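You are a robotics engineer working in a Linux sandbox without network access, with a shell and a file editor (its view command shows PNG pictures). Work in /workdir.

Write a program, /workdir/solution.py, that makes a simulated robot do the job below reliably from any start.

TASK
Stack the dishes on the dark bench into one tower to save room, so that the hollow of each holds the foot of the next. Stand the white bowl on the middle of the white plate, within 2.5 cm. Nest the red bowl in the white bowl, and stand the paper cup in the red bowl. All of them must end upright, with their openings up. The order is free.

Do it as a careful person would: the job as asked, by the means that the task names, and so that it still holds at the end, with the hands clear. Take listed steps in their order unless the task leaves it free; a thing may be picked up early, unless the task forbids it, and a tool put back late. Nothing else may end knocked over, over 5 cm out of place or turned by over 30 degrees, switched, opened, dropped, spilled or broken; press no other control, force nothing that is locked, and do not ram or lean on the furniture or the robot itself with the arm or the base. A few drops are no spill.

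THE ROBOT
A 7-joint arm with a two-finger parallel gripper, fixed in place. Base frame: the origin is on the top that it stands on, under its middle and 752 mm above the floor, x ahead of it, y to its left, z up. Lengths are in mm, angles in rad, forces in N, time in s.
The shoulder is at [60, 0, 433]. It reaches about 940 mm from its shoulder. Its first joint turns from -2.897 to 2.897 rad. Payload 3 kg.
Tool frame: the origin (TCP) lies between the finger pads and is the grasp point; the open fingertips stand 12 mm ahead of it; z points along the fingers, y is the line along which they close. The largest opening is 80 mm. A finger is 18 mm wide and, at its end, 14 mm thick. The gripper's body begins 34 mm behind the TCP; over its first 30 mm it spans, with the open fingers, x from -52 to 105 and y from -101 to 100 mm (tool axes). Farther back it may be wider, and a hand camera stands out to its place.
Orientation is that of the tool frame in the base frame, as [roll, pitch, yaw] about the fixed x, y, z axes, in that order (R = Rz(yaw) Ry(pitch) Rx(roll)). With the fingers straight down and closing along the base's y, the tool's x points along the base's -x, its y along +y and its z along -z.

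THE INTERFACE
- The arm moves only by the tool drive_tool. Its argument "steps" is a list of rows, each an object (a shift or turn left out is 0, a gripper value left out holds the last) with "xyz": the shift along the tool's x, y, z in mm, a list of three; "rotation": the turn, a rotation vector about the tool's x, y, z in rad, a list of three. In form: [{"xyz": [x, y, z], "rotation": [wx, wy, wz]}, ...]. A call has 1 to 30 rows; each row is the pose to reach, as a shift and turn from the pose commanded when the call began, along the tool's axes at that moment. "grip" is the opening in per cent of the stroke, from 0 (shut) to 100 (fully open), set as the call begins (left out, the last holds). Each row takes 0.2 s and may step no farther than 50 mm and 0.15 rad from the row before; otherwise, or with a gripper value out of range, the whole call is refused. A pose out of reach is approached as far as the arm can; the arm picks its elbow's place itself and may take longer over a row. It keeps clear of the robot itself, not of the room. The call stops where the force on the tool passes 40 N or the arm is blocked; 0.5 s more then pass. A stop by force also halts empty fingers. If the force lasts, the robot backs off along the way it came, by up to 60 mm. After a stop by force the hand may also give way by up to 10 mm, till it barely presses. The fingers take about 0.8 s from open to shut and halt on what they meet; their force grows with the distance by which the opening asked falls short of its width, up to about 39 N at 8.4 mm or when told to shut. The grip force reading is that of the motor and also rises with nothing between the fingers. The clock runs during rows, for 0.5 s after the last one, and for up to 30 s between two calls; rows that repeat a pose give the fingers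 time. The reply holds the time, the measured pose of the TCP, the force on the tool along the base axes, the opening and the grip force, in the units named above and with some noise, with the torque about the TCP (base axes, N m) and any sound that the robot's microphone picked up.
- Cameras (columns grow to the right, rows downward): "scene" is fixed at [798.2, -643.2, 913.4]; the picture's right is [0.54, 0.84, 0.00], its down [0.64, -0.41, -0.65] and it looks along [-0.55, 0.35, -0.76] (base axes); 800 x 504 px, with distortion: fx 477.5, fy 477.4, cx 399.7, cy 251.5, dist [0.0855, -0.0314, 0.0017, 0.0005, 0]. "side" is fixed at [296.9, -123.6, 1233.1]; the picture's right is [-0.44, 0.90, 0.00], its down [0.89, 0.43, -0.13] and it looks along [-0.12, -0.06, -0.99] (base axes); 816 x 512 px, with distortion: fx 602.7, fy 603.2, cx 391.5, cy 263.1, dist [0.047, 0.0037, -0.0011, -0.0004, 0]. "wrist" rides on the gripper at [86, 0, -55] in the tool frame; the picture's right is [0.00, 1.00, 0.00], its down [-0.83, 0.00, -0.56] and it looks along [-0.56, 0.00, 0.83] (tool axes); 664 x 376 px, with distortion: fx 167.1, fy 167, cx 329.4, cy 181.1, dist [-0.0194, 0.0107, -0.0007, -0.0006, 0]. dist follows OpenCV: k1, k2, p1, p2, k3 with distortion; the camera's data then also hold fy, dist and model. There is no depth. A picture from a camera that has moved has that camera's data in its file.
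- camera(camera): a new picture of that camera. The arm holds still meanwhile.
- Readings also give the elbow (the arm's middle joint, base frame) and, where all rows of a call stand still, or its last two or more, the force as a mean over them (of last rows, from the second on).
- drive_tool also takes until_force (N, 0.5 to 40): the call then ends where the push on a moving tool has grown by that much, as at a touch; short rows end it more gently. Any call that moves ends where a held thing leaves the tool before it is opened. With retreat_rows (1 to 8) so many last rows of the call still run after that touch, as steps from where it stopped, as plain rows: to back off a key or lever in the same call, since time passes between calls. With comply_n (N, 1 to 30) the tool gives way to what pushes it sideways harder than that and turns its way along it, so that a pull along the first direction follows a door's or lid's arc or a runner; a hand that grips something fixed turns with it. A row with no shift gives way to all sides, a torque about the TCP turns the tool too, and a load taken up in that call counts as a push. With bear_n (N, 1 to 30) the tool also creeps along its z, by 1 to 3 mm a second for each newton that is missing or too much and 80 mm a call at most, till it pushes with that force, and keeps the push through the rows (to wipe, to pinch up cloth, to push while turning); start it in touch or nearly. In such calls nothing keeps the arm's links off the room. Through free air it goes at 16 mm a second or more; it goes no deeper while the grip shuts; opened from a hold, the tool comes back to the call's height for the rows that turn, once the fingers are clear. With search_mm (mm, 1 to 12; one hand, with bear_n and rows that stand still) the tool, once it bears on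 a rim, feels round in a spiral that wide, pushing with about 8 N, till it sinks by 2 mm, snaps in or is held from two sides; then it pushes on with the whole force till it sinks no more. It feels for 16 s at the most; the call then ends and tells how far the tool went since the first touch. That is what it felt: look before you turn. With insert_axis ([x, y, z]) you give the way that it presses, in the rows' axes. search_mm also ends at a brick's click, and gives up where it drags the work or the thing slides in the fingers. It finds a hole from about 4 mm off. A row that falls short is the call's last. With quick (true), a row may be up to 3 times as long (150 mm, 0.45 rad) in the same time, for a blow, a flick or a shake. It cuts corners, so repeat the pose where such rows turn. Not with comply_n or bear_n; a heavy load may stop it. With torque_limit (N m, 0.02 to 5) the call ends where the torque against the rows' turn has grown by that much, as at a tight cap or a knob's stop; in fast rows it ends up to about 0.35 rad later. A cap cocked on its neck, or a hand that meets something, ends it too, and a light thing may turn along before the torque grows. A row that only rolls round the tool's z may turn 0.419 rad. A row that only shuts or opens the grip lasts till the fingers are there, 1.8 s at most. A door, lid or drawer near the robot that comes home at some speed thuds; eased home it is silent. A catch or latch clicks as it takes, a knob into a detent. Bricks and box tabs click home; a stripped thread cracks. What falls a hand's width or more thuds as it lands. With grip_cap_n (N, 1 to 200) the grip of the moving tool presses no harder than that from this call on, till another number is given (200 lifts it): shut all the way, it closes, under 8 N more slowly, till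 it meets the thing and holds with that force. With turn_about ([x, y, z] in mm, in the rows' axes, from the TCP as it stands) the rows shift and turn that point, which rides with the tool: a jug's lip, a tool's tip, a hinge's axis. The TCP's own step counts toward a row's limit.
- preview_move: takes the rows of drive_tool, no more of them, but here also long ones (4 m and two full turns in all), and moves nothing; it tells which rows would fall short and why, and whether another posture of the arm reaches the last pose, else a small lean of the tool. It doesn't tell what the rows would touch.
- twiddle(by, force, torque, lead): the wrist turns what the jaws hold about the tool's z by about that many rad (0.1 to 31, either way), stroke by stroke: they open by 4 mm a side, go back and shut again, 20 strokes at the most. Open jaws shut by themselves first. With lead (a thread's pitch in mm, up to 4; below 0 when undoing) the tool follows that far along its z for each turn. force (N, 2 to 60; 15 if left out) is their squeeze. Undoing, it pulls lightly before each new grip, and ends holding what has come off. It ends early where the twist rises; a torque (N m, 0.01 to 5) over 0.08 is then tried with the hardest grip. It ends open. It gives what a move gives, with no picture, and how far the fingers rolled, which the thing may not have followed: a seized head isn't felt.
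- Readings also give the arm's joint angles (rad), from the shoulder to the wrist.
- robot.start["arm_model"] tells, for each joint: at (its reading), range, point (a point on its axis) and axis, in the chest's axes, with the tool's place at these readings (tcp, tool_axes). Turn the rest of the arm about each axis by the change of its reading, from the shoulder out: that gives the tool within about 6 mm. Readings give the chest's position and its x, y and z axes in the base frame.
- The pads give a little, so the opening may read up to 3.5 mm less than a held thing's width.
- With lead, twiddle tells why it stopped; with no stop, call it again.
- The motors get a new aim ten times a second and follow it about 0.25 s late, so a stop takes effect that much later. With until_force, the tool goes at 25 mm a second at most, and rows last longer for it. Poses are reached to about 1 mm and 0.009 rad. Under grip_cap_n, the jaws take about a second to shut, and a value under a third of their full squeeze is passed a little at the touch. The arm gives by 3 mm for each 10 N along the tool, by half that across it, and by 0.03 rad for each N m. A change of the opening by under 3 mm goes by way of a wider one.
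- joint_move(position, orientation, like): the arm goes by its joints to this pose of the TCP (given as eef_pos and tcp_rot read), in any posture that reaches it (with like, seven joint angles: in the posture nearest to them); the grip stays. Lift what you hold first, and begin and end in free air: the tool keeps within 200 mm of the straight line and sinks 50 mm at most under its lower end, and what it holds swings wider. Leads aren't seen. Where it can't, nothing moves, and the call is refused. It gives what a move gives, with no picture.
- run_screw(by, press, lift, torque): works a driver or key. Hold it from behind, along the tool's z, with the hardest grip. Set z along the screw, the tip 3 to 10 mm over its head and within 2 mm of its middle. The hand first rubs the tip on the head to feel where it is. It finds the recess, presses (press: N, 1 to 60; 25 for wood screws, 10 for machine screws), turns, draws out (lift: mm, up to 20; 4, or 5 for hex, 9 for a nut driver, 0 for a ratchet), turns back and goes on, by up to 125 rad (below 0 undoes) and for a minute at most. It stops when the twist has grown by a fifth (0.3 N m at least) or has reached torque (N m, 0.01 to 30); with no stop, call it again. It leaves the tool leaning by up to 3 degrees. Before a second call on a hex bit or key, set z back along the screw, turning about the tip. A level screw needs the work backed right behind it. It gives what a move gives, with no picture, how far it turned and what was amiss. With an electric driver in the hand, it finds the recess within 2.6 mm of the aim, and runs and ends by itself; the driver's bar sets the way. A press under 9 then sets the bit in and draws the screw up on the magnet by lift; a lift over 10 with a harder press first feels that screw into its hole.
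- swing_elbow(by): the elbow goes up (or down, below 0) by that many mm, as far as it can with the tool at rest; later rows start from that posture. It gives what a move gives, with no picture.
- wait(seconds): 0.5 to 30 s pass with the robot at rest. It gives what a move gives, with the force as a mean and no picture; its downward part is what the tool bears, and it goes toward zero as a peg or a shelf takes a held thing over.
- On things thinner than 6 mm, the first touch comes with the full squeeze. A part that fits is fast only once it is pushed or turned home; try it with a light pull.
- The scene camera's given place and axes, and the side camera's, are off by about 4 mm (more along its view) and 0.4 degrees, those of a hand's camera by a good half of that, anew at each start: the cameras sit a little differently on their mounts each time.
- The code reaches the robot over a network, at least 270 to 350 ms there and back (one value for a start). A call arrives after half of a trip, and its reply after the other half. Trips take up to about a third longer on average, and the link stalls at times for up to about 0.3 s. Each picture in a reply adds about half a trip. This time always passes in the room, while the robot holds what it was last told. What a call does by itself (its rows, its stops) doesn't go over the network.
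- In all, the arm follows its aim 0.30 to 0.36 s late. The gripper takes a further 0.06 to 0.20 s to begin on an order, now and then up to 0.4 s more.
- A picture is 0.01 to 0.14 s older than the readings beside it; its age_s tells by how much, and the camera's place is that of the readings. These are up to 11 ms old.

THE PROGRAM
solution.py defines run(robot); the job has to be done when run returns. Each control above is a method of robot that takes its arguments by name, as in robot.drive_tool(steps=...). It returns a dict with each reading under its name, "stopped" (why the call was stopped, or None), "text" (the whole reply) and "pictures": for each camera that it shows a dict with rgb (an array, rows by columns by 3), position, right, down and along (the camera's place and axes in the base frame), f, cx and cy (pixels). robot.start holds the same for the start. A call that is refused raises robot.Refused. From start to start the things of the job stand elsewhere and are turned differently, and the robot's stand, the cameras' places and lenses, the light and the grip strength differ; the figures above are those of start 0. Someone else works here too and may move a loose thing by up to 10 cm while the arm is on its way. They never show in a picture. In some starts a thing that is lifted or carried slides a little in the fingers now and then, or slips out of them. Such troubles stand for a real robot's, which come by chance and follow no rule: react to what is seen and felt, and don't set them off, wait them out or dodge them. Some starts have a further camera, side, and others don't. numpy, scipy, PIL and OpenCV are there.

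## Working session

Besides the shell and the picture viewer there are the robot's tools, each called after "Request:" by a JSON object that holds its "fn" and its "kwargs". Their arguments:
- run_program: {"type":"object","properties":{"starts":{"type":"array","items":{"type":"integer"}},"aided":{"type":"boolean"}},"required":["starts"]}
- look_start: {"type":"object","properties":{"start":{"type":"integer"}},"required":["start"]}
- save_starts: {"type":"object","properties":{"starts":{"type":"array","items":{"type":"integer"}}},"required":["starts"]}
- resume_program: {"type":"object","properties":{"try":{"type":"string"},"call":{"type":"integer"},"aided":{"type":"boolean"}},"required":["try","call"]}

Start 0 reads:
clock: 0.0
eef_pos: [419.8, -243.0, 359.4]
tcp_rot: [-3.138, 0.0, 3.142]
wrist_force: [0.3, 0.6, 0.7]
wrist_torque: [-0.03, 0.0, 0.0]
width: 80.0
grasp_force: 0.1
joint angles: [0.237, -0.354, -0.824, 2.529, -0.339, 0.885, -0.337]
elbow: [20.6, -73.2, 748.3]
chest position: [-0.1, -0.1, 433.2]
chest axes: [[1.0, -0.0002, 0.0], [0.0002, 1.0, 0.0], [0.0, 0.0, 1.0]]
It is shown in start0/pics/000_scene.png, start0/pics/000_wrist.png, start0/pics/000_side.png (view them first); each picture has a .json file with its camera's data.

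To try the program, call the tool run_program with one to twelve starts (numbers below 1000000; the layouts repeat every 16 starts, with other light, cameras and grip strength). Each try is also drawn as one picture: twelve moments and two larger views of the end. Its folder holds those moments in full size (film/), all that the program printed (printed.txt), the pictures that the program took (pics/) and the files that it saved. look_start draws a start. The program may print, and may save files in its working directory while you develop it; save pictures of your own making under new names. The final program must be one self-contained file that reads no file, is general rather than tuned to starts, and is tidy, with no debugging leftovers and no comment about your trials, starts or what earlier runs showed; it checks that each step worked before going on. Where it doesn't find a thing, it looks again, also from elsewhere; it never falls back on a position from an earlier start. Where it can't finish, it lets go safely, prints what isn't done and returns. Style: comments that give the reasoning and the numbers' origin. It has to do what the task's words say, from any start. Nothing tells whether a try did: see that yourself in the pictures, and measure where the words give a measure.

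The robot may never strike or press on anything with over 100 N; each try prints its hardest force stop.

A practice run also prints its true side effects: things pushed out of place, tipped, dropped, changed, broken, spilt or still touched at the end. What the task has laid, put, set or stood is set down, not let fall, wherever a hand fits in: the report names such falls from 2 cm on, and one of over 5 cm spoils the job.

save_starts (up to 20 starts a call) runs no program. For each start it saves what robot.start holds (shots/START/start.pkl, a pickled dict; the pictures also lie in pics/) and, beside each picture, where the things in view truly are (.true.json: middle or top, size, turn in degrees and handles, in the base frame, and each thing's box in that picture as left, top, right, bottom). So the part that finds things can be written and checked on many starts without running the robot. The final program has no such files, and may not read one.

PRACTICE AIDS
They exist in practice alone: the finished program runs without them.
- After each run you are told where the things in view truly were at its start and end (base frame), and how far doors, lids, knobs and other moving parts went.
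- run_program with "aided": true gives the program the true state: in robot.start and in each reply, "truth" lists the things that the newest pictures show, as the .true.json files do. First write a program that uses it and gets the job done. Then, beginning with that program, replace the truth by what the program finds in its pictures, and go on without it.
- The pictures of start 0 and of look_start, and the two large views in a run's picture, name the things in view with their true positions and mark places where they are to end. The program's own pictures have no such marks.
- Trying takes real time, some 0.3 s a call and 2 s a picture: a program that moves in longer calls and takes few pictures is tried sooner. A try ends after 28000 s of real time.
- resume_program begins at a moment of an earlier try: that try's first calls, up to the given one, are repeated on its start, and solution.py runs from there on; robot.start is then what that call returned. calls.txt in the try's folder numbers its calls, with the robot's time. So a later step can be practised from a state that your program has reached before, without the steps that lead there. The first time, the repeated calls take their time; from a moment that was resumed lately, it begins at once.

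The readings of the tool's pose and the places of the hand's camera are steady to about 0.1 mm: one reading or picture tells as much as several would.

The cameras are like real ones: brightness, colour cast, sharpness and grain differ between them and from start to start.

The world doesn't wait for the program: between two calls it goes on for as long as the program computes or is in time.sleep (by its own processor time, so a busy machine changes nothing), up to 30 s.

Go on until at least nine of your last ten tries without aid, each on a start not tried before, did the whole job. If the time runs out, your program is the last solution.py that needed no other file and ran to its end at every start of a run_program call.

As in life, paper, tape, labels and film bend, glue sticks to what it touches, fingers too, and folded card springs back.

```bash
cd /workdir; ls -laR . | head -50; cat start0/pics/*.json; nproc; free -g; python3 -V
```

```text
.:
total 16
drwxr-xr-x  4 agent agent 4096 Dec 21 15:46 .
drwxr-xr-x 22 root  root  4096 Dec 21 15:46 ..
drwxr-xr-x  2 agent agent 4096 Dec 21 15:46 pics
drwxr-xr-x  3 agent agent 4096 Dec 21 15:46 start0

./pics:
total 8
drwxr-xr-x 2 agent agent 4096 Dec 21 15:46 .
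drwxr-xr-x 4 agent agent 4096 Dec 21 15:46 ..

./start0:
total 12
drwxr-xr-x 3 agent agent 4096 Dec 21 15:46 .
drwxr-xr-x 4 agent agent 4096 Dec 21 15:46 ..
drwxr-xr-x 2 agent agent 4096 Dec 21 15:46 pics

./start0/pics:
total 1312
drwxr-xr-x 2 agent agent   4096 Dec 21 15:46 .
drwxr-xr-x 3 agent agent   4096 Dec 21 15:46 ..
-rw-r--r-- 1 agent agent    272 Jan  1  1970 000_scene.json
-rw-r--r-- 1 agent agent 537954 Jan  1  1970 000_scene.png
-rw-r--r-- 1 agent agent    275 Jan  1  1970 000_side.json
-rw-r--r-- 1 agent agent 487096 Jan  1  1970 000_side.png
-rw-r--r-- 1 agent agent    272 Jan  1  1970 000_wrist.json
-rw-r--r-- 1 agent agent 293837 Jan  1  1970 000_wrist.png
{"position": [798.2, -643.2, 913.4], "right": [0.5359, 0.8443, 0.0], "down": [0.6442, -0.4089, -0.6464], "along": [-0.5457, 0.3464, -0.763], "f": 477.5, "cx": 399.7, "cy": 251.5, "fy": 477.4, "dist": [0.0855, -0.0314, 0.0017, 0.0005, 0], "model": "radial", "age_s": 0.084}{"position": [296.9, -123.6, 1233.1], "right": [-0.4351, 0.9004, 0.0], "down": [0.8928, 0.4314, -0.1293], "along": [-0.1164, -0.0562, -0.9916], "f": 602.7, "cx": 391.5, "cy": 263.1, "fy": 603.2, "dist": [0.047, 0.0037, -0.0011, -0.0004, 0], "model": "radial", "age_s": 0.115}{"position": [335.4, -242.5, 413.7], "right": [0.0012, 1.0, -0.0032], "down": [0.8274, 0.0008, 0.5617], "along": [0.5617, -0.0033, -0.8274], "f": 167.1, "cx": 329.4, "cy": 181.1, "fy": 167.0, "dist": [-0.0194, 0.0107, -0.0007, -0.0006, 0], "model": "radial", "age_s": 0.1}2
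               total        used        free      shared  buff/cache   available
Mem:               3           0           3           0           0           3
Swap:              0           0           0
Python 3.13.15
```

View /workdir/start0/pics/000_scene.png

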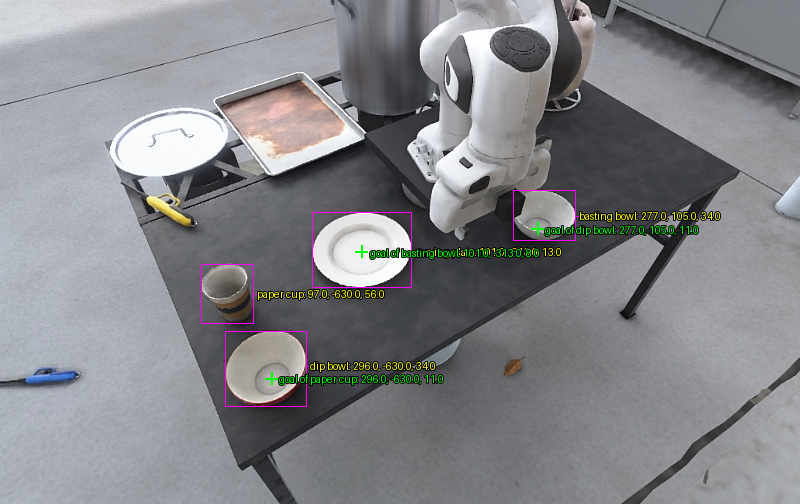

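View /workdir/start0/pics/000_wrist.png

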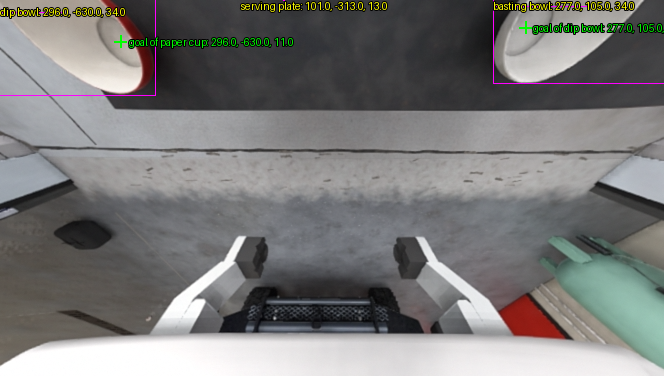

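View /workdir/start0/pics/000_side.png

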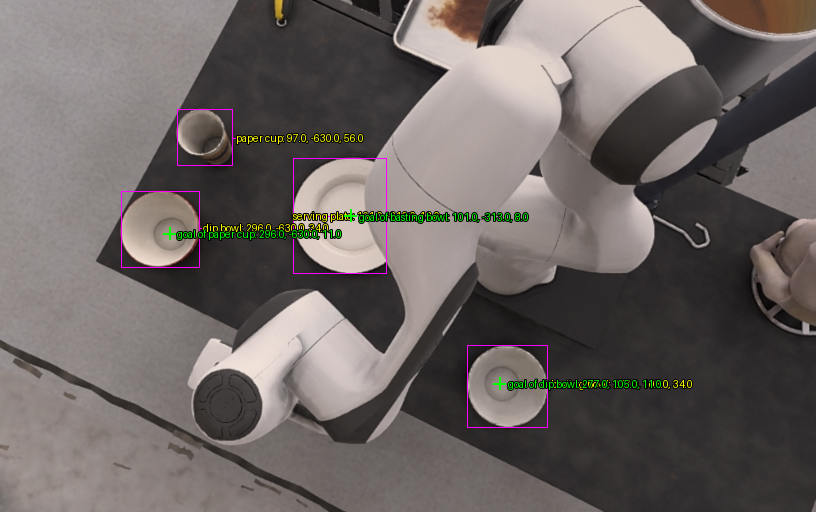

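Request:
{"fn": "save_starts", "kwargs": {"starts": [0,1,2,3,4,5,6,7,8,9,10,11,12,13,14,15]}}

```text
shots/0: start.pkl, pics/000_scene.true.json, pics/000_wrist.true.json, pics/000_side.true.json
shots/1: start.pkl, pics/000_scene.true.json, pics/000_wrist.true.json, pics/000_side.true.json
shots/2: start.pkl, pics/000_scene.true.json, pics/000_wrist.true.json, pics/000_side.true.json
shots/3: start.pkl, pics/000_scene.true.json, pics/000_wrist.true.json, pics/000_side.true.json
shots/4: start.pkl, pics/000_scene.true.json, pics/000_wrist.true.json, pics/000_side.true.json
shots/5: start.pkl, pics/000_scene.true.json, pics/000_wrist.true.json, pics/000_side.true.json
shots/6: start.pkl, pics/000_scene.true.json, pics/000_wrist.true.json, pics/000_side.true.json
shots/7: start.pkl, pics/000_scene.true.json, pics/000_wrist.true.json, pics/000_side.true.json
shots/8: start.pkl, pics/000_scene.true.json, pics/000_wrist.true.json, pics/000_side.true.json
shots/9: start.pkl, pics/000_scene.true.json, pics/000_wrist.true.json, pics/000_side.true.json
shots/10: start.pkl, pics/000_scene.true.json, pics/000_wrist.true.json, pics/000_side.true.json
shots/11: start.pkl, pics/000_scene.true.json, pics/000_wrist.true.json, pics/000_side.true.json
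shots/12: start.pkl, pics/000_scene.true.json, pics/000_wrist.true.json, pics/000_side.true.json
shots/13: start.pkl, pics/000_scene.true.json, pics/000_wrist.true.json, pics/000_side.true.json
shots/14: start.pkl, pics/000_scene.true.json, pics/000_wrist.true.json, pics/000_side.true.json
shots/15: start.pkl, pics/000_scene.true.json, pics/000_wrist.true.json, pics/000_side.true.json
```

```bash
cd /workdir; ls shots/0 shots/0/pics; cat shots/0/pics/000_scene.true.json; echo; python3 -c "
import pickle
s=pickle.load(open('shots/0/start.pkl','rb'))
for k,v in s.items():
    if k=='pictures':
        for c,p in v.items():
            print(c,{a:(b if a!='rgb' else (b.shape,b.dtype)) for a,b in p.items()})
    else: print(k,v)
"; python3 -c "
import cv2,scipy,numpy;print(cv2.__version__,scipy.__version__,numpy.__version__)"; pip list 2>/dev/null
```

```text
shots/0:
pics
start.pkl

shots/0/pics:
000_scene.json
000_scene.png
000_scene.true.json
000_side.json
000_side.png
000_side.true.json
000_wrist.json
000_wrist.png
000_wrist.true.json
{"time_s": 0.0, "things": [{"name": "basting bowl", "centre": [277.0, 105.0, 34.0], "size": [150.0, 148.0, 68.0], "yaw": 10.0, "tilt": 0, "foot_top_z": [0.0, 68.0], "box": [513, 190, 575, 240]}, {"name": "serving plate", "centre": [101.0, -313.0, 13.0], "size": [240.0, 240.0, 26.0], "yaw": -40.0, "tilt": 0, "foot_top_z": [0.0, 26.0], "box": [312, 212, 411, 287]}, {"name": "dip bowl", "centre": [296.0, -630.0, 34.0], "size": [150.0, 148.0, 68.0], "yaw": -141.0, "tilt": 0, "foot_top_z": [0.0, 68.0], "box": [225, 331, 306, 406]}, {"name": "paper cup", "centre": [97.0, -630.0, 56.0], "size": [90.0, 88.0, 112.0], "yaw": -72.0, "tilt": 0, "foot_top_z": [0.0, 112.0], "box": [201, 264, 253, 323]}]}
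stopped None
text clock: 0.0
eef_pos: [419.8, -243.0, 359.4]
tcp_rot: [-3.138, 0.0, 3.142]
wrist_force: [0.3, 0.6, 0.7]
wrist_torque: [-0.03, 0.0, 0.0]
width: 80.0
grasp_force: 0.1
joint angles: [0.237, -0.354, -0.824, 2.529, -0.339, 0.885, -0.337]
elbow: [20.6, -73.2, 748.3]
chest position: [-0.1, -0.1, 433.2]
chest axes: [[1.0, -0.0002, 0.0], [0.0002, 1.0, 0.0], [0.0, 0.0, 1.0]]
clock 0.0
eef_pos [419.8, -243.0, 359.4]
tcp_rot [-3.138, 0.0, 3.142]
wrist_force [0.3, 0.6, 0.7]
wrist_torque [-0.03, 0.0, 0.0]
width 80.0
grasp_force 0.1
joint angles [0.237, -0.354, -0.824, 2.529, -0.339, 0.885, -0.337]
elbow [20.6, -73.2, 748.3]
chest position [-0.1, -0.1, 433.2]
chest axes [[1.0, -0.0002, 0.0], [0.0002, 1.0, 0.0], [0.0, 0.0, 1.0]]
scene {'position': array([ 798.2, -643.2,  913.4]), 'right': array([0.5359, 0.8443, 0.    ]), 'down': array([ 0.6442, -0.4089, -0.6464]), 'along': array([-0.5457,  0.3464, -0.763 ]), 'f': 477.5, 'cx': 399.7, 'cy': 251.5, 'fy': 477.4, 'dist': array([ 0.0855, -0.0314,  0.0017,  0.0005,  0.    ]), 'model': 'radial', 'age_s': 0.084, 'rgb': ((504, 800, 3), dtype('uint8'))}
wrist {'position': array([ 335.4, -242.5,  413.7]), 'right': array([ 0.0012,  1.    , -0.0032]), 'down': array([8.274e-01, 8.000e-04, 5.617e-01]), 'along': array([ 0.5617, -0.0033, -0.8274]), 'f': 167.1, 'cx': 329.4, 'cy': 181.1, 'fy': 167.0, 'dist': array([-0.0194,  0.0107, -0.0007, -0.0006,  0.    ]), 'model': 'radial', 'age_s': 0.1, 'rgb': ((376, 664, 3), dtype('uint8'))}
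side {'position': array([ 296.9, -123.6, 1233.1]), 'right': array([-0.4351,  0.9004,  0.    ]), 'down': array([ 0.8928,  0.4314, -0.1293]), 'along': array([-0.1164, -0.0562, -0.9916]), 'f': 602.7, 'cx': 391.5, 'cy': 263.1, 'fy': 603.2, 'dist': array([ 0.047 ,  0.0037, -0.0011, -0.0004,  0.    ]), 'model': 'radial', 'age_s': 0.115, 'rgb': ((512, 816, 3), dtype('uint8'))}
arm_model {'at': [0.23667, -0.35378, -0.82432, 2.52968, -0.33859, 0.88436, -0.33598], 'range': [[-2.86234, 2.86234], [-1.72788, 1.72788], [-2.86234, 2.86234], [0.10472, 3.03687], [-2.86234, 2.86234], [-0.57596, 3.12414], [-3.64774, 2.07694]], 'point': [[60.0, 0.0, 0.0], [60.0, 0.0, 0.0], [-46.4, -25.7, 296.5], [18.9, -72.2, 315.9], [336.8, -213.1, 133.3], [336.8, -213.1, 133.3], [419.9, -242.5, 26.4]], 'axis': [[0.0, 0.0, 1.0], [-0.2345, 0.9721, 0.0], [-0.3367, -0.0812, 0.9381], [0.5102, 0.8216, 0.2543], [0.7303, -0.2577, -0.6327], [0.3304, 0.9438, -0.0031], [0.0002, -0.0034, -1.0]], 'slides': [False, False, False, False, False, False, False], 'tcp': [419.9, -242.9, -73.6], 'tool_axes': [[-1.0, 0.0006, -0.0002], [0.0006, 1.0, -0.0034], [0.0002, -0.0034, -1.0]]}
4.12.0 1.16.1 2.3.5
```

```bash
cd /workdir; python3 -c "
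import pickle,json,glob
for i in range(16):
    s=pickle.load(open(f'shots/{i}/start.pkl','rb'))
    print(i,s['eef_pos'],s['tcp_rot'],s['chest position'] if 'chest position' in s else '', {c:(p['position'],p['rgb'].shape,p['f']) for c,p in s['pictures'].items()})
    seen={}
    for f in glob.glob(f'shots/{i}/pics/*.true.json'):
        t=json.load(open(f))
        t=t if isinstance(t,list) else t.get('things',t)
        for o in t:
            seen[o['name']]=o
    for n,o in sorted(seen.items()): print('    ',{k:v for k,v in o.items() if k!='box'})
"
```

```text
0 [419.8, -243.0, 359.4] [-3.138, 0.0, 3.142] [-0.1, -0.1, 433.2] {'scene': (array([ 798.2, -643.2,  913.4]), (504, 800, 3), 477.5), 'wrist': (array([ 335.4, -242.5,  413.7]), (376, 664, 3), 167.1), 'side': (array([ 296.9, -123.6, 1233.1]), (512, 816, 3), 602.7)}
     {'name': 'basting bowl', 'centre': [277.0, 105.0, 34.0], 'size': [150.0, 148.0, 68.0], 'yaw': 10.0, 'tilt': 0, 'foot_top_z': [0.0, 68.0]}
     {'name': 'dip bowl', 'centre': [296.0, -630.0, 34.0], 'size': [150.0, 148.0, 68.0], 'yaw': -141.0, 'tilt': 0, 'foot_top_z': [0.0, 68.0]}
     {'name': 'paper cup', 'centre': [97.0, -630.0, 56.0], 'size': [90.0, 88.0, 112.0], 'yaw': -72.0, 'tilt': 0, 'foot_top_z': [0.0, 112.0]}
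     {'name': 'serving plate', 'centre': [101.0, -313.0, 13.0], 'size': [240.0, 240.0, 26.0], 'yaw': -40.0, 'tilt': 0, 'foot_top_z': [0.0, 26.0]}
1 [429.0, 50.5, 350.2] [-3.141, 0.0, -3.141] [0.0, 0.0, 433.1] {'scene': (array([1048. , -145.6, 1246.8]), (504, 800, 3), 559.7), 'wrist': (array([343. ,  49.5, 404.9]), (376, 664, 3), 167.1), 'side': (array([ 277.3, -152.3, 1478.5]), (512, 816, 3), 695.2)}
     {'name': 'basting bowl', 'centre': [180.0, 360.0, 34.0], 'size': [150.0, 148.0, 68.0], 'yaw': -53.0, 'tilt': 0, 'foot_top_z': [0.0, 68.0]}
     {'name': 'dip bowl', 'centre': [569.0, -201.0, 34.0], 'size': [150.0, 148.0, 68.0], 'yaw': -63.0, 'tilt': 0, 'foot_top_z': [0.0, 68.0]}
     {'name': 'paper cup', 'centre': [335.0, -145.0, 56.0], 'size': [90.0, 88.0, 112.0], 'yaw': -140.0, 'tilt': 0, 'foot_top_z': [0.0, 112.0]}
     {'name': 'serving plate', 'centre': [440.0, 34.0, 13.0], 'size': [240.0, 240.0, 26.0], 'yaw': 139.0, 'tilt': 0, 'foot_top_z': [0.0, 26.0]}
2 [434.9, -27.5, 325.7] [3.141, 0.0, -3.141] [-0.1, 0.1, 432.9] {'scene': (array([842.2, 790.7, 960.8]), (504, 800, 3), 385.2), 'wrist': (array([348.3, -26.5, 380.1]), (376, 664, 3), 167.1), 'side': (array([ 530.9,  299.8, 1170.2]), (512, 816, 3), 653.2)}
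     {'name': 'basting bowl', 'centre': [306.0, 157.0, 34.0], 'size': [150.0, 148.0, 68.0], 'yaw': 9.0, 'tilt': 0, 'foot_top_z': [0.0, 68.0]}
     {'name': 'dip bowl', 'centre': [649.0, 662.0, 34.0], 'size': [150.0, 148.0, 68.0], 'yaw': -60.0, 'tilt': 0, 'foot_top_z': [0.0, 68.0]}
     {'name': 'lifting hook', 'centre': [311.0, -280.0, 7.0], 'size': [282.0, 126.0, 17.0], 'yaw': -139.0, 'tilt': 0, 'foot_top_z': [-1.0, 16.0], 'handles': [[412.0, -193.0, 8.0]]}
     {'name': 'paper cup', 'centre': [705.0, 378.0, 56.0], 'size': [90.0, 88.0, 112.0], 'yaw': 162.0, 'tilt': 0, 'foot_top_z': [0.0, 112.0]}
     {'name': 'serving plate', 'centre': [399.0, 448.0, 13.0], 'size': [240.0, 240.0, 26.0], 'yaw': 122.0, 'tilt': 0, 'foot_top_z': [0.0, 26.0]}
3 [235.2, -369.5, 302.9] [-3.142, 0.0, -3.141] [0.1, 0.0, 433.0] {'scene': (array([ 821.3, -831.3, 1180.2]), (504, 800, 3), 550.9), 'wrist': (array([ 148.6, -368.8,  357.2]), (376, 664, 3), 167.1), 'side': (array([ 237.8,  154.8, 1194.5]), (512, 816, 3), 381.0)}
     {'name': 'basting bowl', 'centre': [371.0, 280.0, 34.0], 'size': [150.0, 148.0, 68.0], 'yaw': 30.0, 'tilt': 0, 'foot_top_z': [0.0, 68.0]}
     {'name': 'dip bowl', 'centre': [391.0, -463.0, 34.0], 'size': [150.0, 148.0, 68.0], 'yaw': -27.0, 'tilt': 0, 'foot_top_z': [0.0, 68.0]}
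     {'name': 'paper cup', 'centre': [37.0, -354.0, 56.0], 'size': [90.0, 88.0, 112.0], 'yaw': -129.0, 'tilt': 0, 'foot_top_z': [0.0, 112.0]}
     {'name': 'serving plate', 'centre': [325.0, -198.0, 13.0], 'size': [240.0, 240.0, 26.0], 'yaw': -169.0, 'tilt': 0, 'foot_top_z': [0.0, 26.0]}
4 [464.4, 139.9, 292.6] [3.141, 0.0, -3.141] [0.0, -0.0, 433.1] {'scene': (array([1101.9,  327.4, 1264.4]), (504, 800, 3), 608.9), 'wrist': (array([379.6, 139. , 347.1]), (376, 664, 3), 167.1), 'side': (array([ 413.7,  537. , 1499.9]), (512, 816, 3), 695.2)}
     {'name': 'basting bowl', 'centre': [59.0, 511.0, 34.0], 'size': [150.0, 148.0, 68.0], 'yaw': -94.0, 'tilt': 0, 'foot_top_z': [0.0, 68.0]}
     {'name': 'dip bowl', 'centre': [625.0, -49.0, 34.0], 'size': [150.0, 148.0, 68.0], 'yaw': -161.0, 'tilt': 0, 'foot_top_z': [0.0, 68.0]}
     {'name': 'paper cup', 'centre': [390.0, -177.0, 56.0], 'size': [90.0, 88.0, 112.0], 'yaw': 31.0, 'tilt': 0, 'foot_top_z': [0.0, 112.0]}
     {'name': 'serving plate', 'centre': [336.0, 195.0, 13.0], 'size': [240.0, 240.0, 26.0], 'yaw': -1.0, 'tilt': 0, 'foot_top_z': [0.0, 26.0]}
5 [481.8, -55.5, 301.2] [3.141, 0.0, -3.142] [0.1, -0.0, 432.9] {'scene': (array([-295.9, -897.9, 1032.2]), (504, 800, 3), 662.2), 'wrist': (array([397.9, -55.6, 355.7]), (376, 664, 3), 167.1), 'side': (array([ 616.2,  167.5, 1446.1]), (512, 816, 3), 695.2)}
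     {'name': 'basting bowl', 'centre': [57.0, 363.0, 34.0], 'size': [150.0, 148.0, 68.0], 'yaw': 118.0, 'tilt': 0, 'foot_top_z': [0.0, 68.0]}
     {'name': 'dip bowl', 'centre': [434.0, -307.0, 34.0], 'size': [150.0, 148.0, 68.0], 'yaw': -42.0, 'tilt': 0, 'foot_top_z': [0.0, 68.0]}
     {'name': 'paper cup', 'centre': [168.0, -306.0, 56.0], 'size': [90.0, 88.0, 112.0], 'yaw': -20.0, 'tilt': 0, 'foot_top_z': [0.0, 112.0]}
     {'name': 'serving plate', 'centre': [318.0, 78.0, 13.0], 'size': [240.0, 240.0, 26.0], 'yaw': -24.0, 'tilt': 0, 'foot_top_z': [0.0, 26.0]}
6 [307.4, 417.0, 365.0] [3.142, 0.0, -3.141] [-0.1, -0.0, 432.9] {'scene': (array([ 904. ,   68.8, 1001.8]), (504, 800, 3), 555.5), 'wrist': (array([221.5, 418.2, 419.3]), (376, 664, 3), 167.1), 'side': (array([ 462. , -399.8, 1451.9]), (512, 816, 3), 695.2)}
     {'name': 'basting bowl', 'centre': [641.0, 341.0, 34.0], 'size': [150.0, 148.0, 68.0], 'yaw': -25.0, 'tilt': 0, 'foot_top_z': [0.0, 68.0]}
     {'name': 'dip bowl', 'centre': [208.0, -249.0, 34.0], 'size': [150.0, 148.0, 68.0], 'yaw': -148.0, 'tilt': 0, 'foot_top_z': [0.0, 68.0]}
     {'name': 'frying pot', 'centre': [170.0, 789.0, 194.0], 'size': [412.0, 328.0, 389.0], 'yaw': -132.0, 'tilt': 0, 'foot_top_z': [0.0, 389.0], 'handles': [[302.0, 936.0, 372.0], [37.0, 642.0, 372.0]]}
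     {'name': 'lifting hook', 'centre': [467.0, 634.0, 7.0], 'size': [282.0, 126.0, 17.0], 'yaw': 41.0, 'tilt': 0, 'foot_top_z': [-1.0, 16.0], 'handles': [[366.0, 546.0, 8.0]]}
     {'name': 'paper cup', 'centre': [293.0, 304.0, 56.0], 'size': [90.0, 88.0, 112.0], 'yaw': -8.0, 'tilt': 0, 'foot_top_z': [0.0, 112.0]}
     {'name': 'serving plate', 'centre': [511.0, 106.0, 13.0], 'size': [240.0, 240.0, 26.0], 'yaw': 63.0, 'tilt': 0, 'foot_top_z': [0.0, 26.0]}
7 [165.4, -437.4, 291.6] [-3.142, 0.0, 3.142] [-0.0, 0.0, 433.1] {'scene': (array([ 853.4, -868.9,  948.7]), (504, 800, 3), 442.9), 'wrist': (array([  79.9, -438.5,  346.2]), (376, 664, 3), 167.1), 'side': (array([ 482. , -386.6, 1205.4]), (512, 816, 3), 367.6)}
     {'name': 'basting bowl', 'centre': [189.0, -243.0, 34.0], 'size': [150.0, 148.0, 68.0], 'yaw': -165.0, 'tilt': 0, 'foot_top_z': [0.0, 68.0]}
     {'name': 'dip bowl', 'centre': [724.0, -571.0, 34.0], 'size': [150.0, 148.0, 68.0], 'yaw': 1.0, 'tilt': 0, 'foot_top_z': [0.0, 68.0]}
     {'name': 'paper cup', 'centre': [236.0, -593.0, 56.0], 'size': [90.0, 88.0, 112.0], 'yaw': -79.0, 'tilt': 0, 'foot_top_z': [0.0, 112.0]}
     {'name': 'serving plate', 'centre': [530.0, -344.0, 13.0], 'size': [240.0, 240.0, 26.0], 'yaw': -46.0, 'tilt': 0, 'foot_top_z': [0.0, 26.0]}
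8 [430.4, -157.8, 286.2] [3.141, 0.0, -3.141] [-0.2, 0.1, 432.9] {'scene': (array([1230.2,  388.3,  830.6]), (504, 800, 3), 410.8), 'wrist': (array([ 345.2, -157.1,  340.8]), (376, 664, 3), 167.1), 'side': (array([ 540.4,  269.6, 1163. ]), (512, 816, 3), 653.2)}
     {'name': 'basting bowl', 'centre': [333.0, 105.0, 34.0], 'size': [150.0, 148.0, 68.0], 'yaw': 130.0, 'tilt': 0, 'foot_top_z': [0.0, 68.0]}
     {'name': 'dip bowl', 'centre': [927.0, 166.0, 34.0], 'size': [150.0, 148.0, 68.0], 'yaw': -110.0, 'tilt': 0, 'foot_top_z': [0.0, 68.0]}
     {'name': 'lifting hook', 'centre': [122.0, -318.0, 7.0], 'size': [282.0, 126.0, 17.0], 'yaw': 176.0, 'tilt': 0, 'foot_top_z': [-1.0, 16.0], 'handles': [[255.0, -327.0, 8.0]]}
     {'name': 'paper cup', 'centre': [846.0, -110.0, 56.0], 'size': [90.0, 88.0, 112.0], 'yaw': -43.0, 'tilt': 0, 'foot_top_z': [0.0, 112.0]}
     {'name': 'serving plate', 'centre': [624.0, 100.0, 13.0], 'size': [240.0, 240.0, 26.0], 'yaw': -1.0, 'tilt': 0, 'foot_top_z': [0.0, 26.0]}
9 [281.5, -395.0, 316.0] [3.142, 0.0, -3.142] [-0.1, 0.0, 433.0] {'scene': (array([ 452.2, -685.2,  888.7]), (504, 800, 3), 396.8), 'wrist': (array([ 196.5, -393.5,  370.3]), (376, 664, 3), 167.1), 'side': (array([ 418.5,  195.3, 1051.8]), (512, 816, 3), 549.8)}
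     {'name': 'basting bowl', 'centre': [383.0, 176.0, 34.0], 'size': [150.0, 148.0, 68.0], 'yaw': -140.0, 'tilt': 0, 'foot_top_z': [0.0, 68.0]}
     {'name': 'dip bowl', 'centre': [332.0, -449.0, 34.0], 'size': [150.0, 148.0, 68.0], 'yaw': -92.0, 'tilt': 0, 'foot_top_z': [0.0, 68.0]}
     {'name': 'paper cup', 'centre': [83.0, -417.0, 56.0], 'size': [90.0, 88.0, 112.0], 'yaw': 156.0, 'tilt': 0, 'foot_top_z': [0.0, 112.0]}
     {'name': 'serving plate', 'centre': [351.0, -87.0, 13.0], 'size': [240.0, 240.0, 26.0], 'yaw': -87.0, 'tilt': 0, 'foot_top_z': [0.0, 26.0]}
10 [531.5, -6.4, 352.1] [-3.141, 0.0, 3.141] [0.0, 0.1, 433.1] {'scene': (array([ 557.4, -897.6, 1055.6]), (504, 800, 3), 591.8), 'wrist': (array([444.9,  -7.7, 406.5]), (376, 664, 3), 167.1), 'side': (array([ 736.2, -138.1, 1387.5]), (512, 816, 3), 695.2)}
     {'name': 'basting bowl', 'centre': [283.0, 317.0, 34.0], 'size': [150.0, 148.0, 68.0], 'yaw': -141.0, 'tilt': 0, 'foot_top_z': [0.0, 68.0]}
     {'name': 'dip bowl', 'centre': [391.0, -302.0, 34.0], 'size': [150.0, 148.0, 68.0], 'yaw': 73.0, 'tilt': 0, 'foot_top_z': [0.0, 68.0]}
     {'name': 'paper cup', 'centre': [121.0, -272.0, 56.0], 'size': [90.0, 88.0, 112.0], 'yaw': 26.0, 'tilt': 0, 'foot_top_z': [0.0, 112.0]}
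     {'name': 'serving plate', 'centre': [266.0, -31.0, 13.0], 'size': [240.0, 240.0, 26.0], 'yaw': -101.0, 'tilt': 0, 'foot_top_z': [0.0, 26.0]}
11 [509.9, -60.8, 361.8] [-3.141, 0.0, -3.142] [-0.1, 0.1, 433.1] {'scene': (array([356.5, 814.1, 951.6]), (504, 800, 3), 571.6), 'wrist': (array([425.9, -60.2, 416.4]), (376, 664, 3), 167.1), 'side': (array([ 315.1,  535.1, 1481.4]), (512, 816, 3), 695.2)}
     {'name': 'basting bowl', 'centre': [876.0, 212.0, 34.0], 'size': [150.0, 148.0, 68.0], 'yaw': 54.0, 'tilt': 0, 'foot_top_z': [0.0, 68.0]}
     {'name': 'dip bowl', 'centre': [372.0, -40.0, 34.0], 'size': [150.0, 148.0, 68.0], 'yaw': 15.0, 'tilt': 0, 'foot_top_z': [0.0, 68.0]}
     {'name': 'paper cup', 'centre': [293.0, 462.0, 56.0], 'size': [90.0, 88.0, 112.0], 'yaw': 176.0, 'tilt': 0, 'foot_top_z': [0.0, 112.0]}
     {'name': 'serving plate', 'centre': [432.0, 222.0, 13.0], 'size': [240.0, 240.0, 26.0], 'yaw': 87.0, 'tilt': 0, 'foot_top_z': [0.0, 26.0]}
12 [173.8, 418.8, 387.3] [-3.141, 0.0, -3.141] [0.2, -0.2, 433.0] {'scene': (array([ 660.3, -339.7,  866.4]), (504, 800, 3), 410.8), 'wrist': (array([ 87. , 418.7, 441.9]), (376, 664, 3), 167.1), 'side': (array([ 556.1,  210.9, 1095.8]), (512, 816, 3), 695.2)}
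     {'name': 'basting bowl', 'centre': [258.0, 540.0, 34.0], 'size': [150.0, 148.0, 68.0], 'yaw': -73.0, 'tilt': 0, 'foot_top_z': [0.0, 68.0]}
     {'name': 'dip bowl', 'centre': [424.0, -89.0, 34.0], 'size': [150.0, 148.0, 68.0], 'yaw': -39.0, 'tilt': 0, 'foot_top_z': [0.0, 68.0]}
     {'name': 'paper cup', 'centre': [191.0, -185.0, 56.0], 'size': [90.0, 88.0, 112.0], 'yaw': 19.0, 'tilt': 0, 'foot_top_z': [0.0, 112.0]}
     {'name': 'serving plate', 'centre': [315.0, 181.0, 13.0], 'size': [240.0, 240.0, 26.0], 'yaw': -12.0, 'tilt': 0, 'foot_top_z': [0.0, 26.0]}
13 [434.9, -215.3, 376.9] [-3.142, 0.0, 3.141] [-0.2, 0.1, 433.0] {'scene': (array([ 873.7, -228. ,  894.2]), (504, 800, 3), 610.4), 'wrist': (array([ 350.6, -214.8,  431.4]), (376, 664, 3), 167.1), 'side': (array([ 486.8, -412.9, 1496. ]), (512, 816, 3), 606.3)}
     {'name': 'basting bowl', 'centre': [18.0, -481.0, 34.0], 'size': [150.0, 148.0, 68.0], 'yaw': 176.0, 'tilt': 0, 'foot_top_z': [0.0, 68.0]}
     {'name': 'dip bowl', 'centre': [53.0, 312.0, 34.0], 'size': [150.0, 148.0, 68.0], 'yaw': 38.0, 'tilt': 0, 'foot_top_z': [0.0, 68.0]}
     {'name': 'paper cup', 'centre': [363.0, 129.0, 56.0], 'size': [90.0, 88.0, 112.0], 'yaw': -76.0, 'tilt': 0, 'foot_top_z': [0.0, 112.0]}
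     {'name': 'serving plate', 'centre': [224.0, -241.0, 13.0], 'size': [240.0, 240.0, 26.0], 'yaw': -81.0, 'tilt': 0, 'foot_top_z': [0.0, 26.0]}
14 [478.3, 80.8, 319.9] [-3.141, 0.0, -3.141] [-0.0, 0.1, 432.9] {'scene': (array([1208.3, -213.2,  803.1]), (504, 800, 3), 662.2), 'wrist': (array([393.2,  81.9, 374.5]), (376, 664, 3), 167.1), 'side': (array([ 526.4,  530.8, 1142.9]), (512, 816, 3), 544.8)}
     {'name': 'basting bowl', 'centre': [400.0, 49.0, 34.0], 'size': [150.0, 148.0, 68.0], 'yaw': -74.0, 'tilt': 0, 'foot_top_z': [0.0, 68.0]}
     {'name': 'dip bowl', 'centre': [683.0, 609.0, 34.0], 'size': [150.0, 148.0, 68.0], 'yaw': 46.0, 'tilt': 0, 'foot_top_z': [0.0, 68.0]}
     {'name': 'lifting hook', 'centre': [382.0, -280.0, 7.0], 'size': [282.0, 126.0, 17.0], 'yaw': -139.0, 'tilt': 0, 'foot_top_z': [-1.0, 16.0], 'handles': [[482.0, -193.0, 8.0]]}
     {'name': 'paper cup', 'centre': [750.0, 119.0, 56.0], 'size': [90.0, 88.0, 112.0], 'yaw': -148.0, 'tilt': 0, 'foot_top_z': [0.0, 112.0]}
     {'name': 'serving plate', 'centre': [535.0, 295.0, 13.0], 'size': [240.0, 240.0, 26.0], 'yaw': 53.0, 'tilt': 0, 'foot_top_z': [0.0, 26.0]}
15 [475.3, 97.4, 380.7] [-3.141, 0.0, -3.142] [-0.1, -0.1, 433.1] {'scene': (array([ 318.2,  984.7, 1080.6]), (504, 800, 3), 662.2), 'wrist': (array([390.9,  97.4, 435.1]), (376, 664, 3), 167.1), 'side': (array([ 237. ,  -81.6, 1189.5]), (512, 816, 3), 450.1)}
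     {'name': 'basting bowl', 'centre': [189.0, -406.0, 34.0], 'size': [150.0, 148.0, 68.0], 'yaw': 114.0, 'tilt': 0, 'foot_top_z': [0.0, 68.0]}
     {'name': 'dip bowl', 'centre': [102.0, 372.0, 34.0], 'size': [150.0, 148.0, 68.0], 'yaw': -23.0, 'tilt': 0, 'foot_top_z': [0.0, 68.0]}
     {'name': 'paper cup', 'centre': [396.0, 194.0, 56.0], 'size': [90.0, 88.0, 112.0], 'yaw': -166.0, 'tilt': 0, 'foot_top_z': [0.0, 112.0]}
     {'name': 'serving plate', 'centre': [358.0, -83.0, 13.0], 'size': [240.0, 240.0, 26.0], 'yaw': -28.0, 'tilt': 0, 'foot_top_z': [0.0, 26.0]}
```

```bash
cd /workdir; mkdir -p dev; cat > dev/mont.py <<'E'
import cv2,pickle,numpy as np
for cam in ['scene','side','wrist']:
  for part in range(4):
    ims=[]
    for i in range(part*4,part*4+4):
        s=pickle.load(open(f'shots/{i}/start.pkl','rb'))
        im=s['pictures'][cam]['rgb'][:,:,::-1].copy()
        cv2.putText(im,str(i),(5,25),0,0.8,(0,255,255),2)
        ims.append(im)
    cv2.imwrite(f'dev/m_{cam}_{part}.png',np.vstack([np.hstack(ims[:2]),np.hstack(ims[2:])]))
E
python3 dev/mont.py
```

```text
(no output)
```

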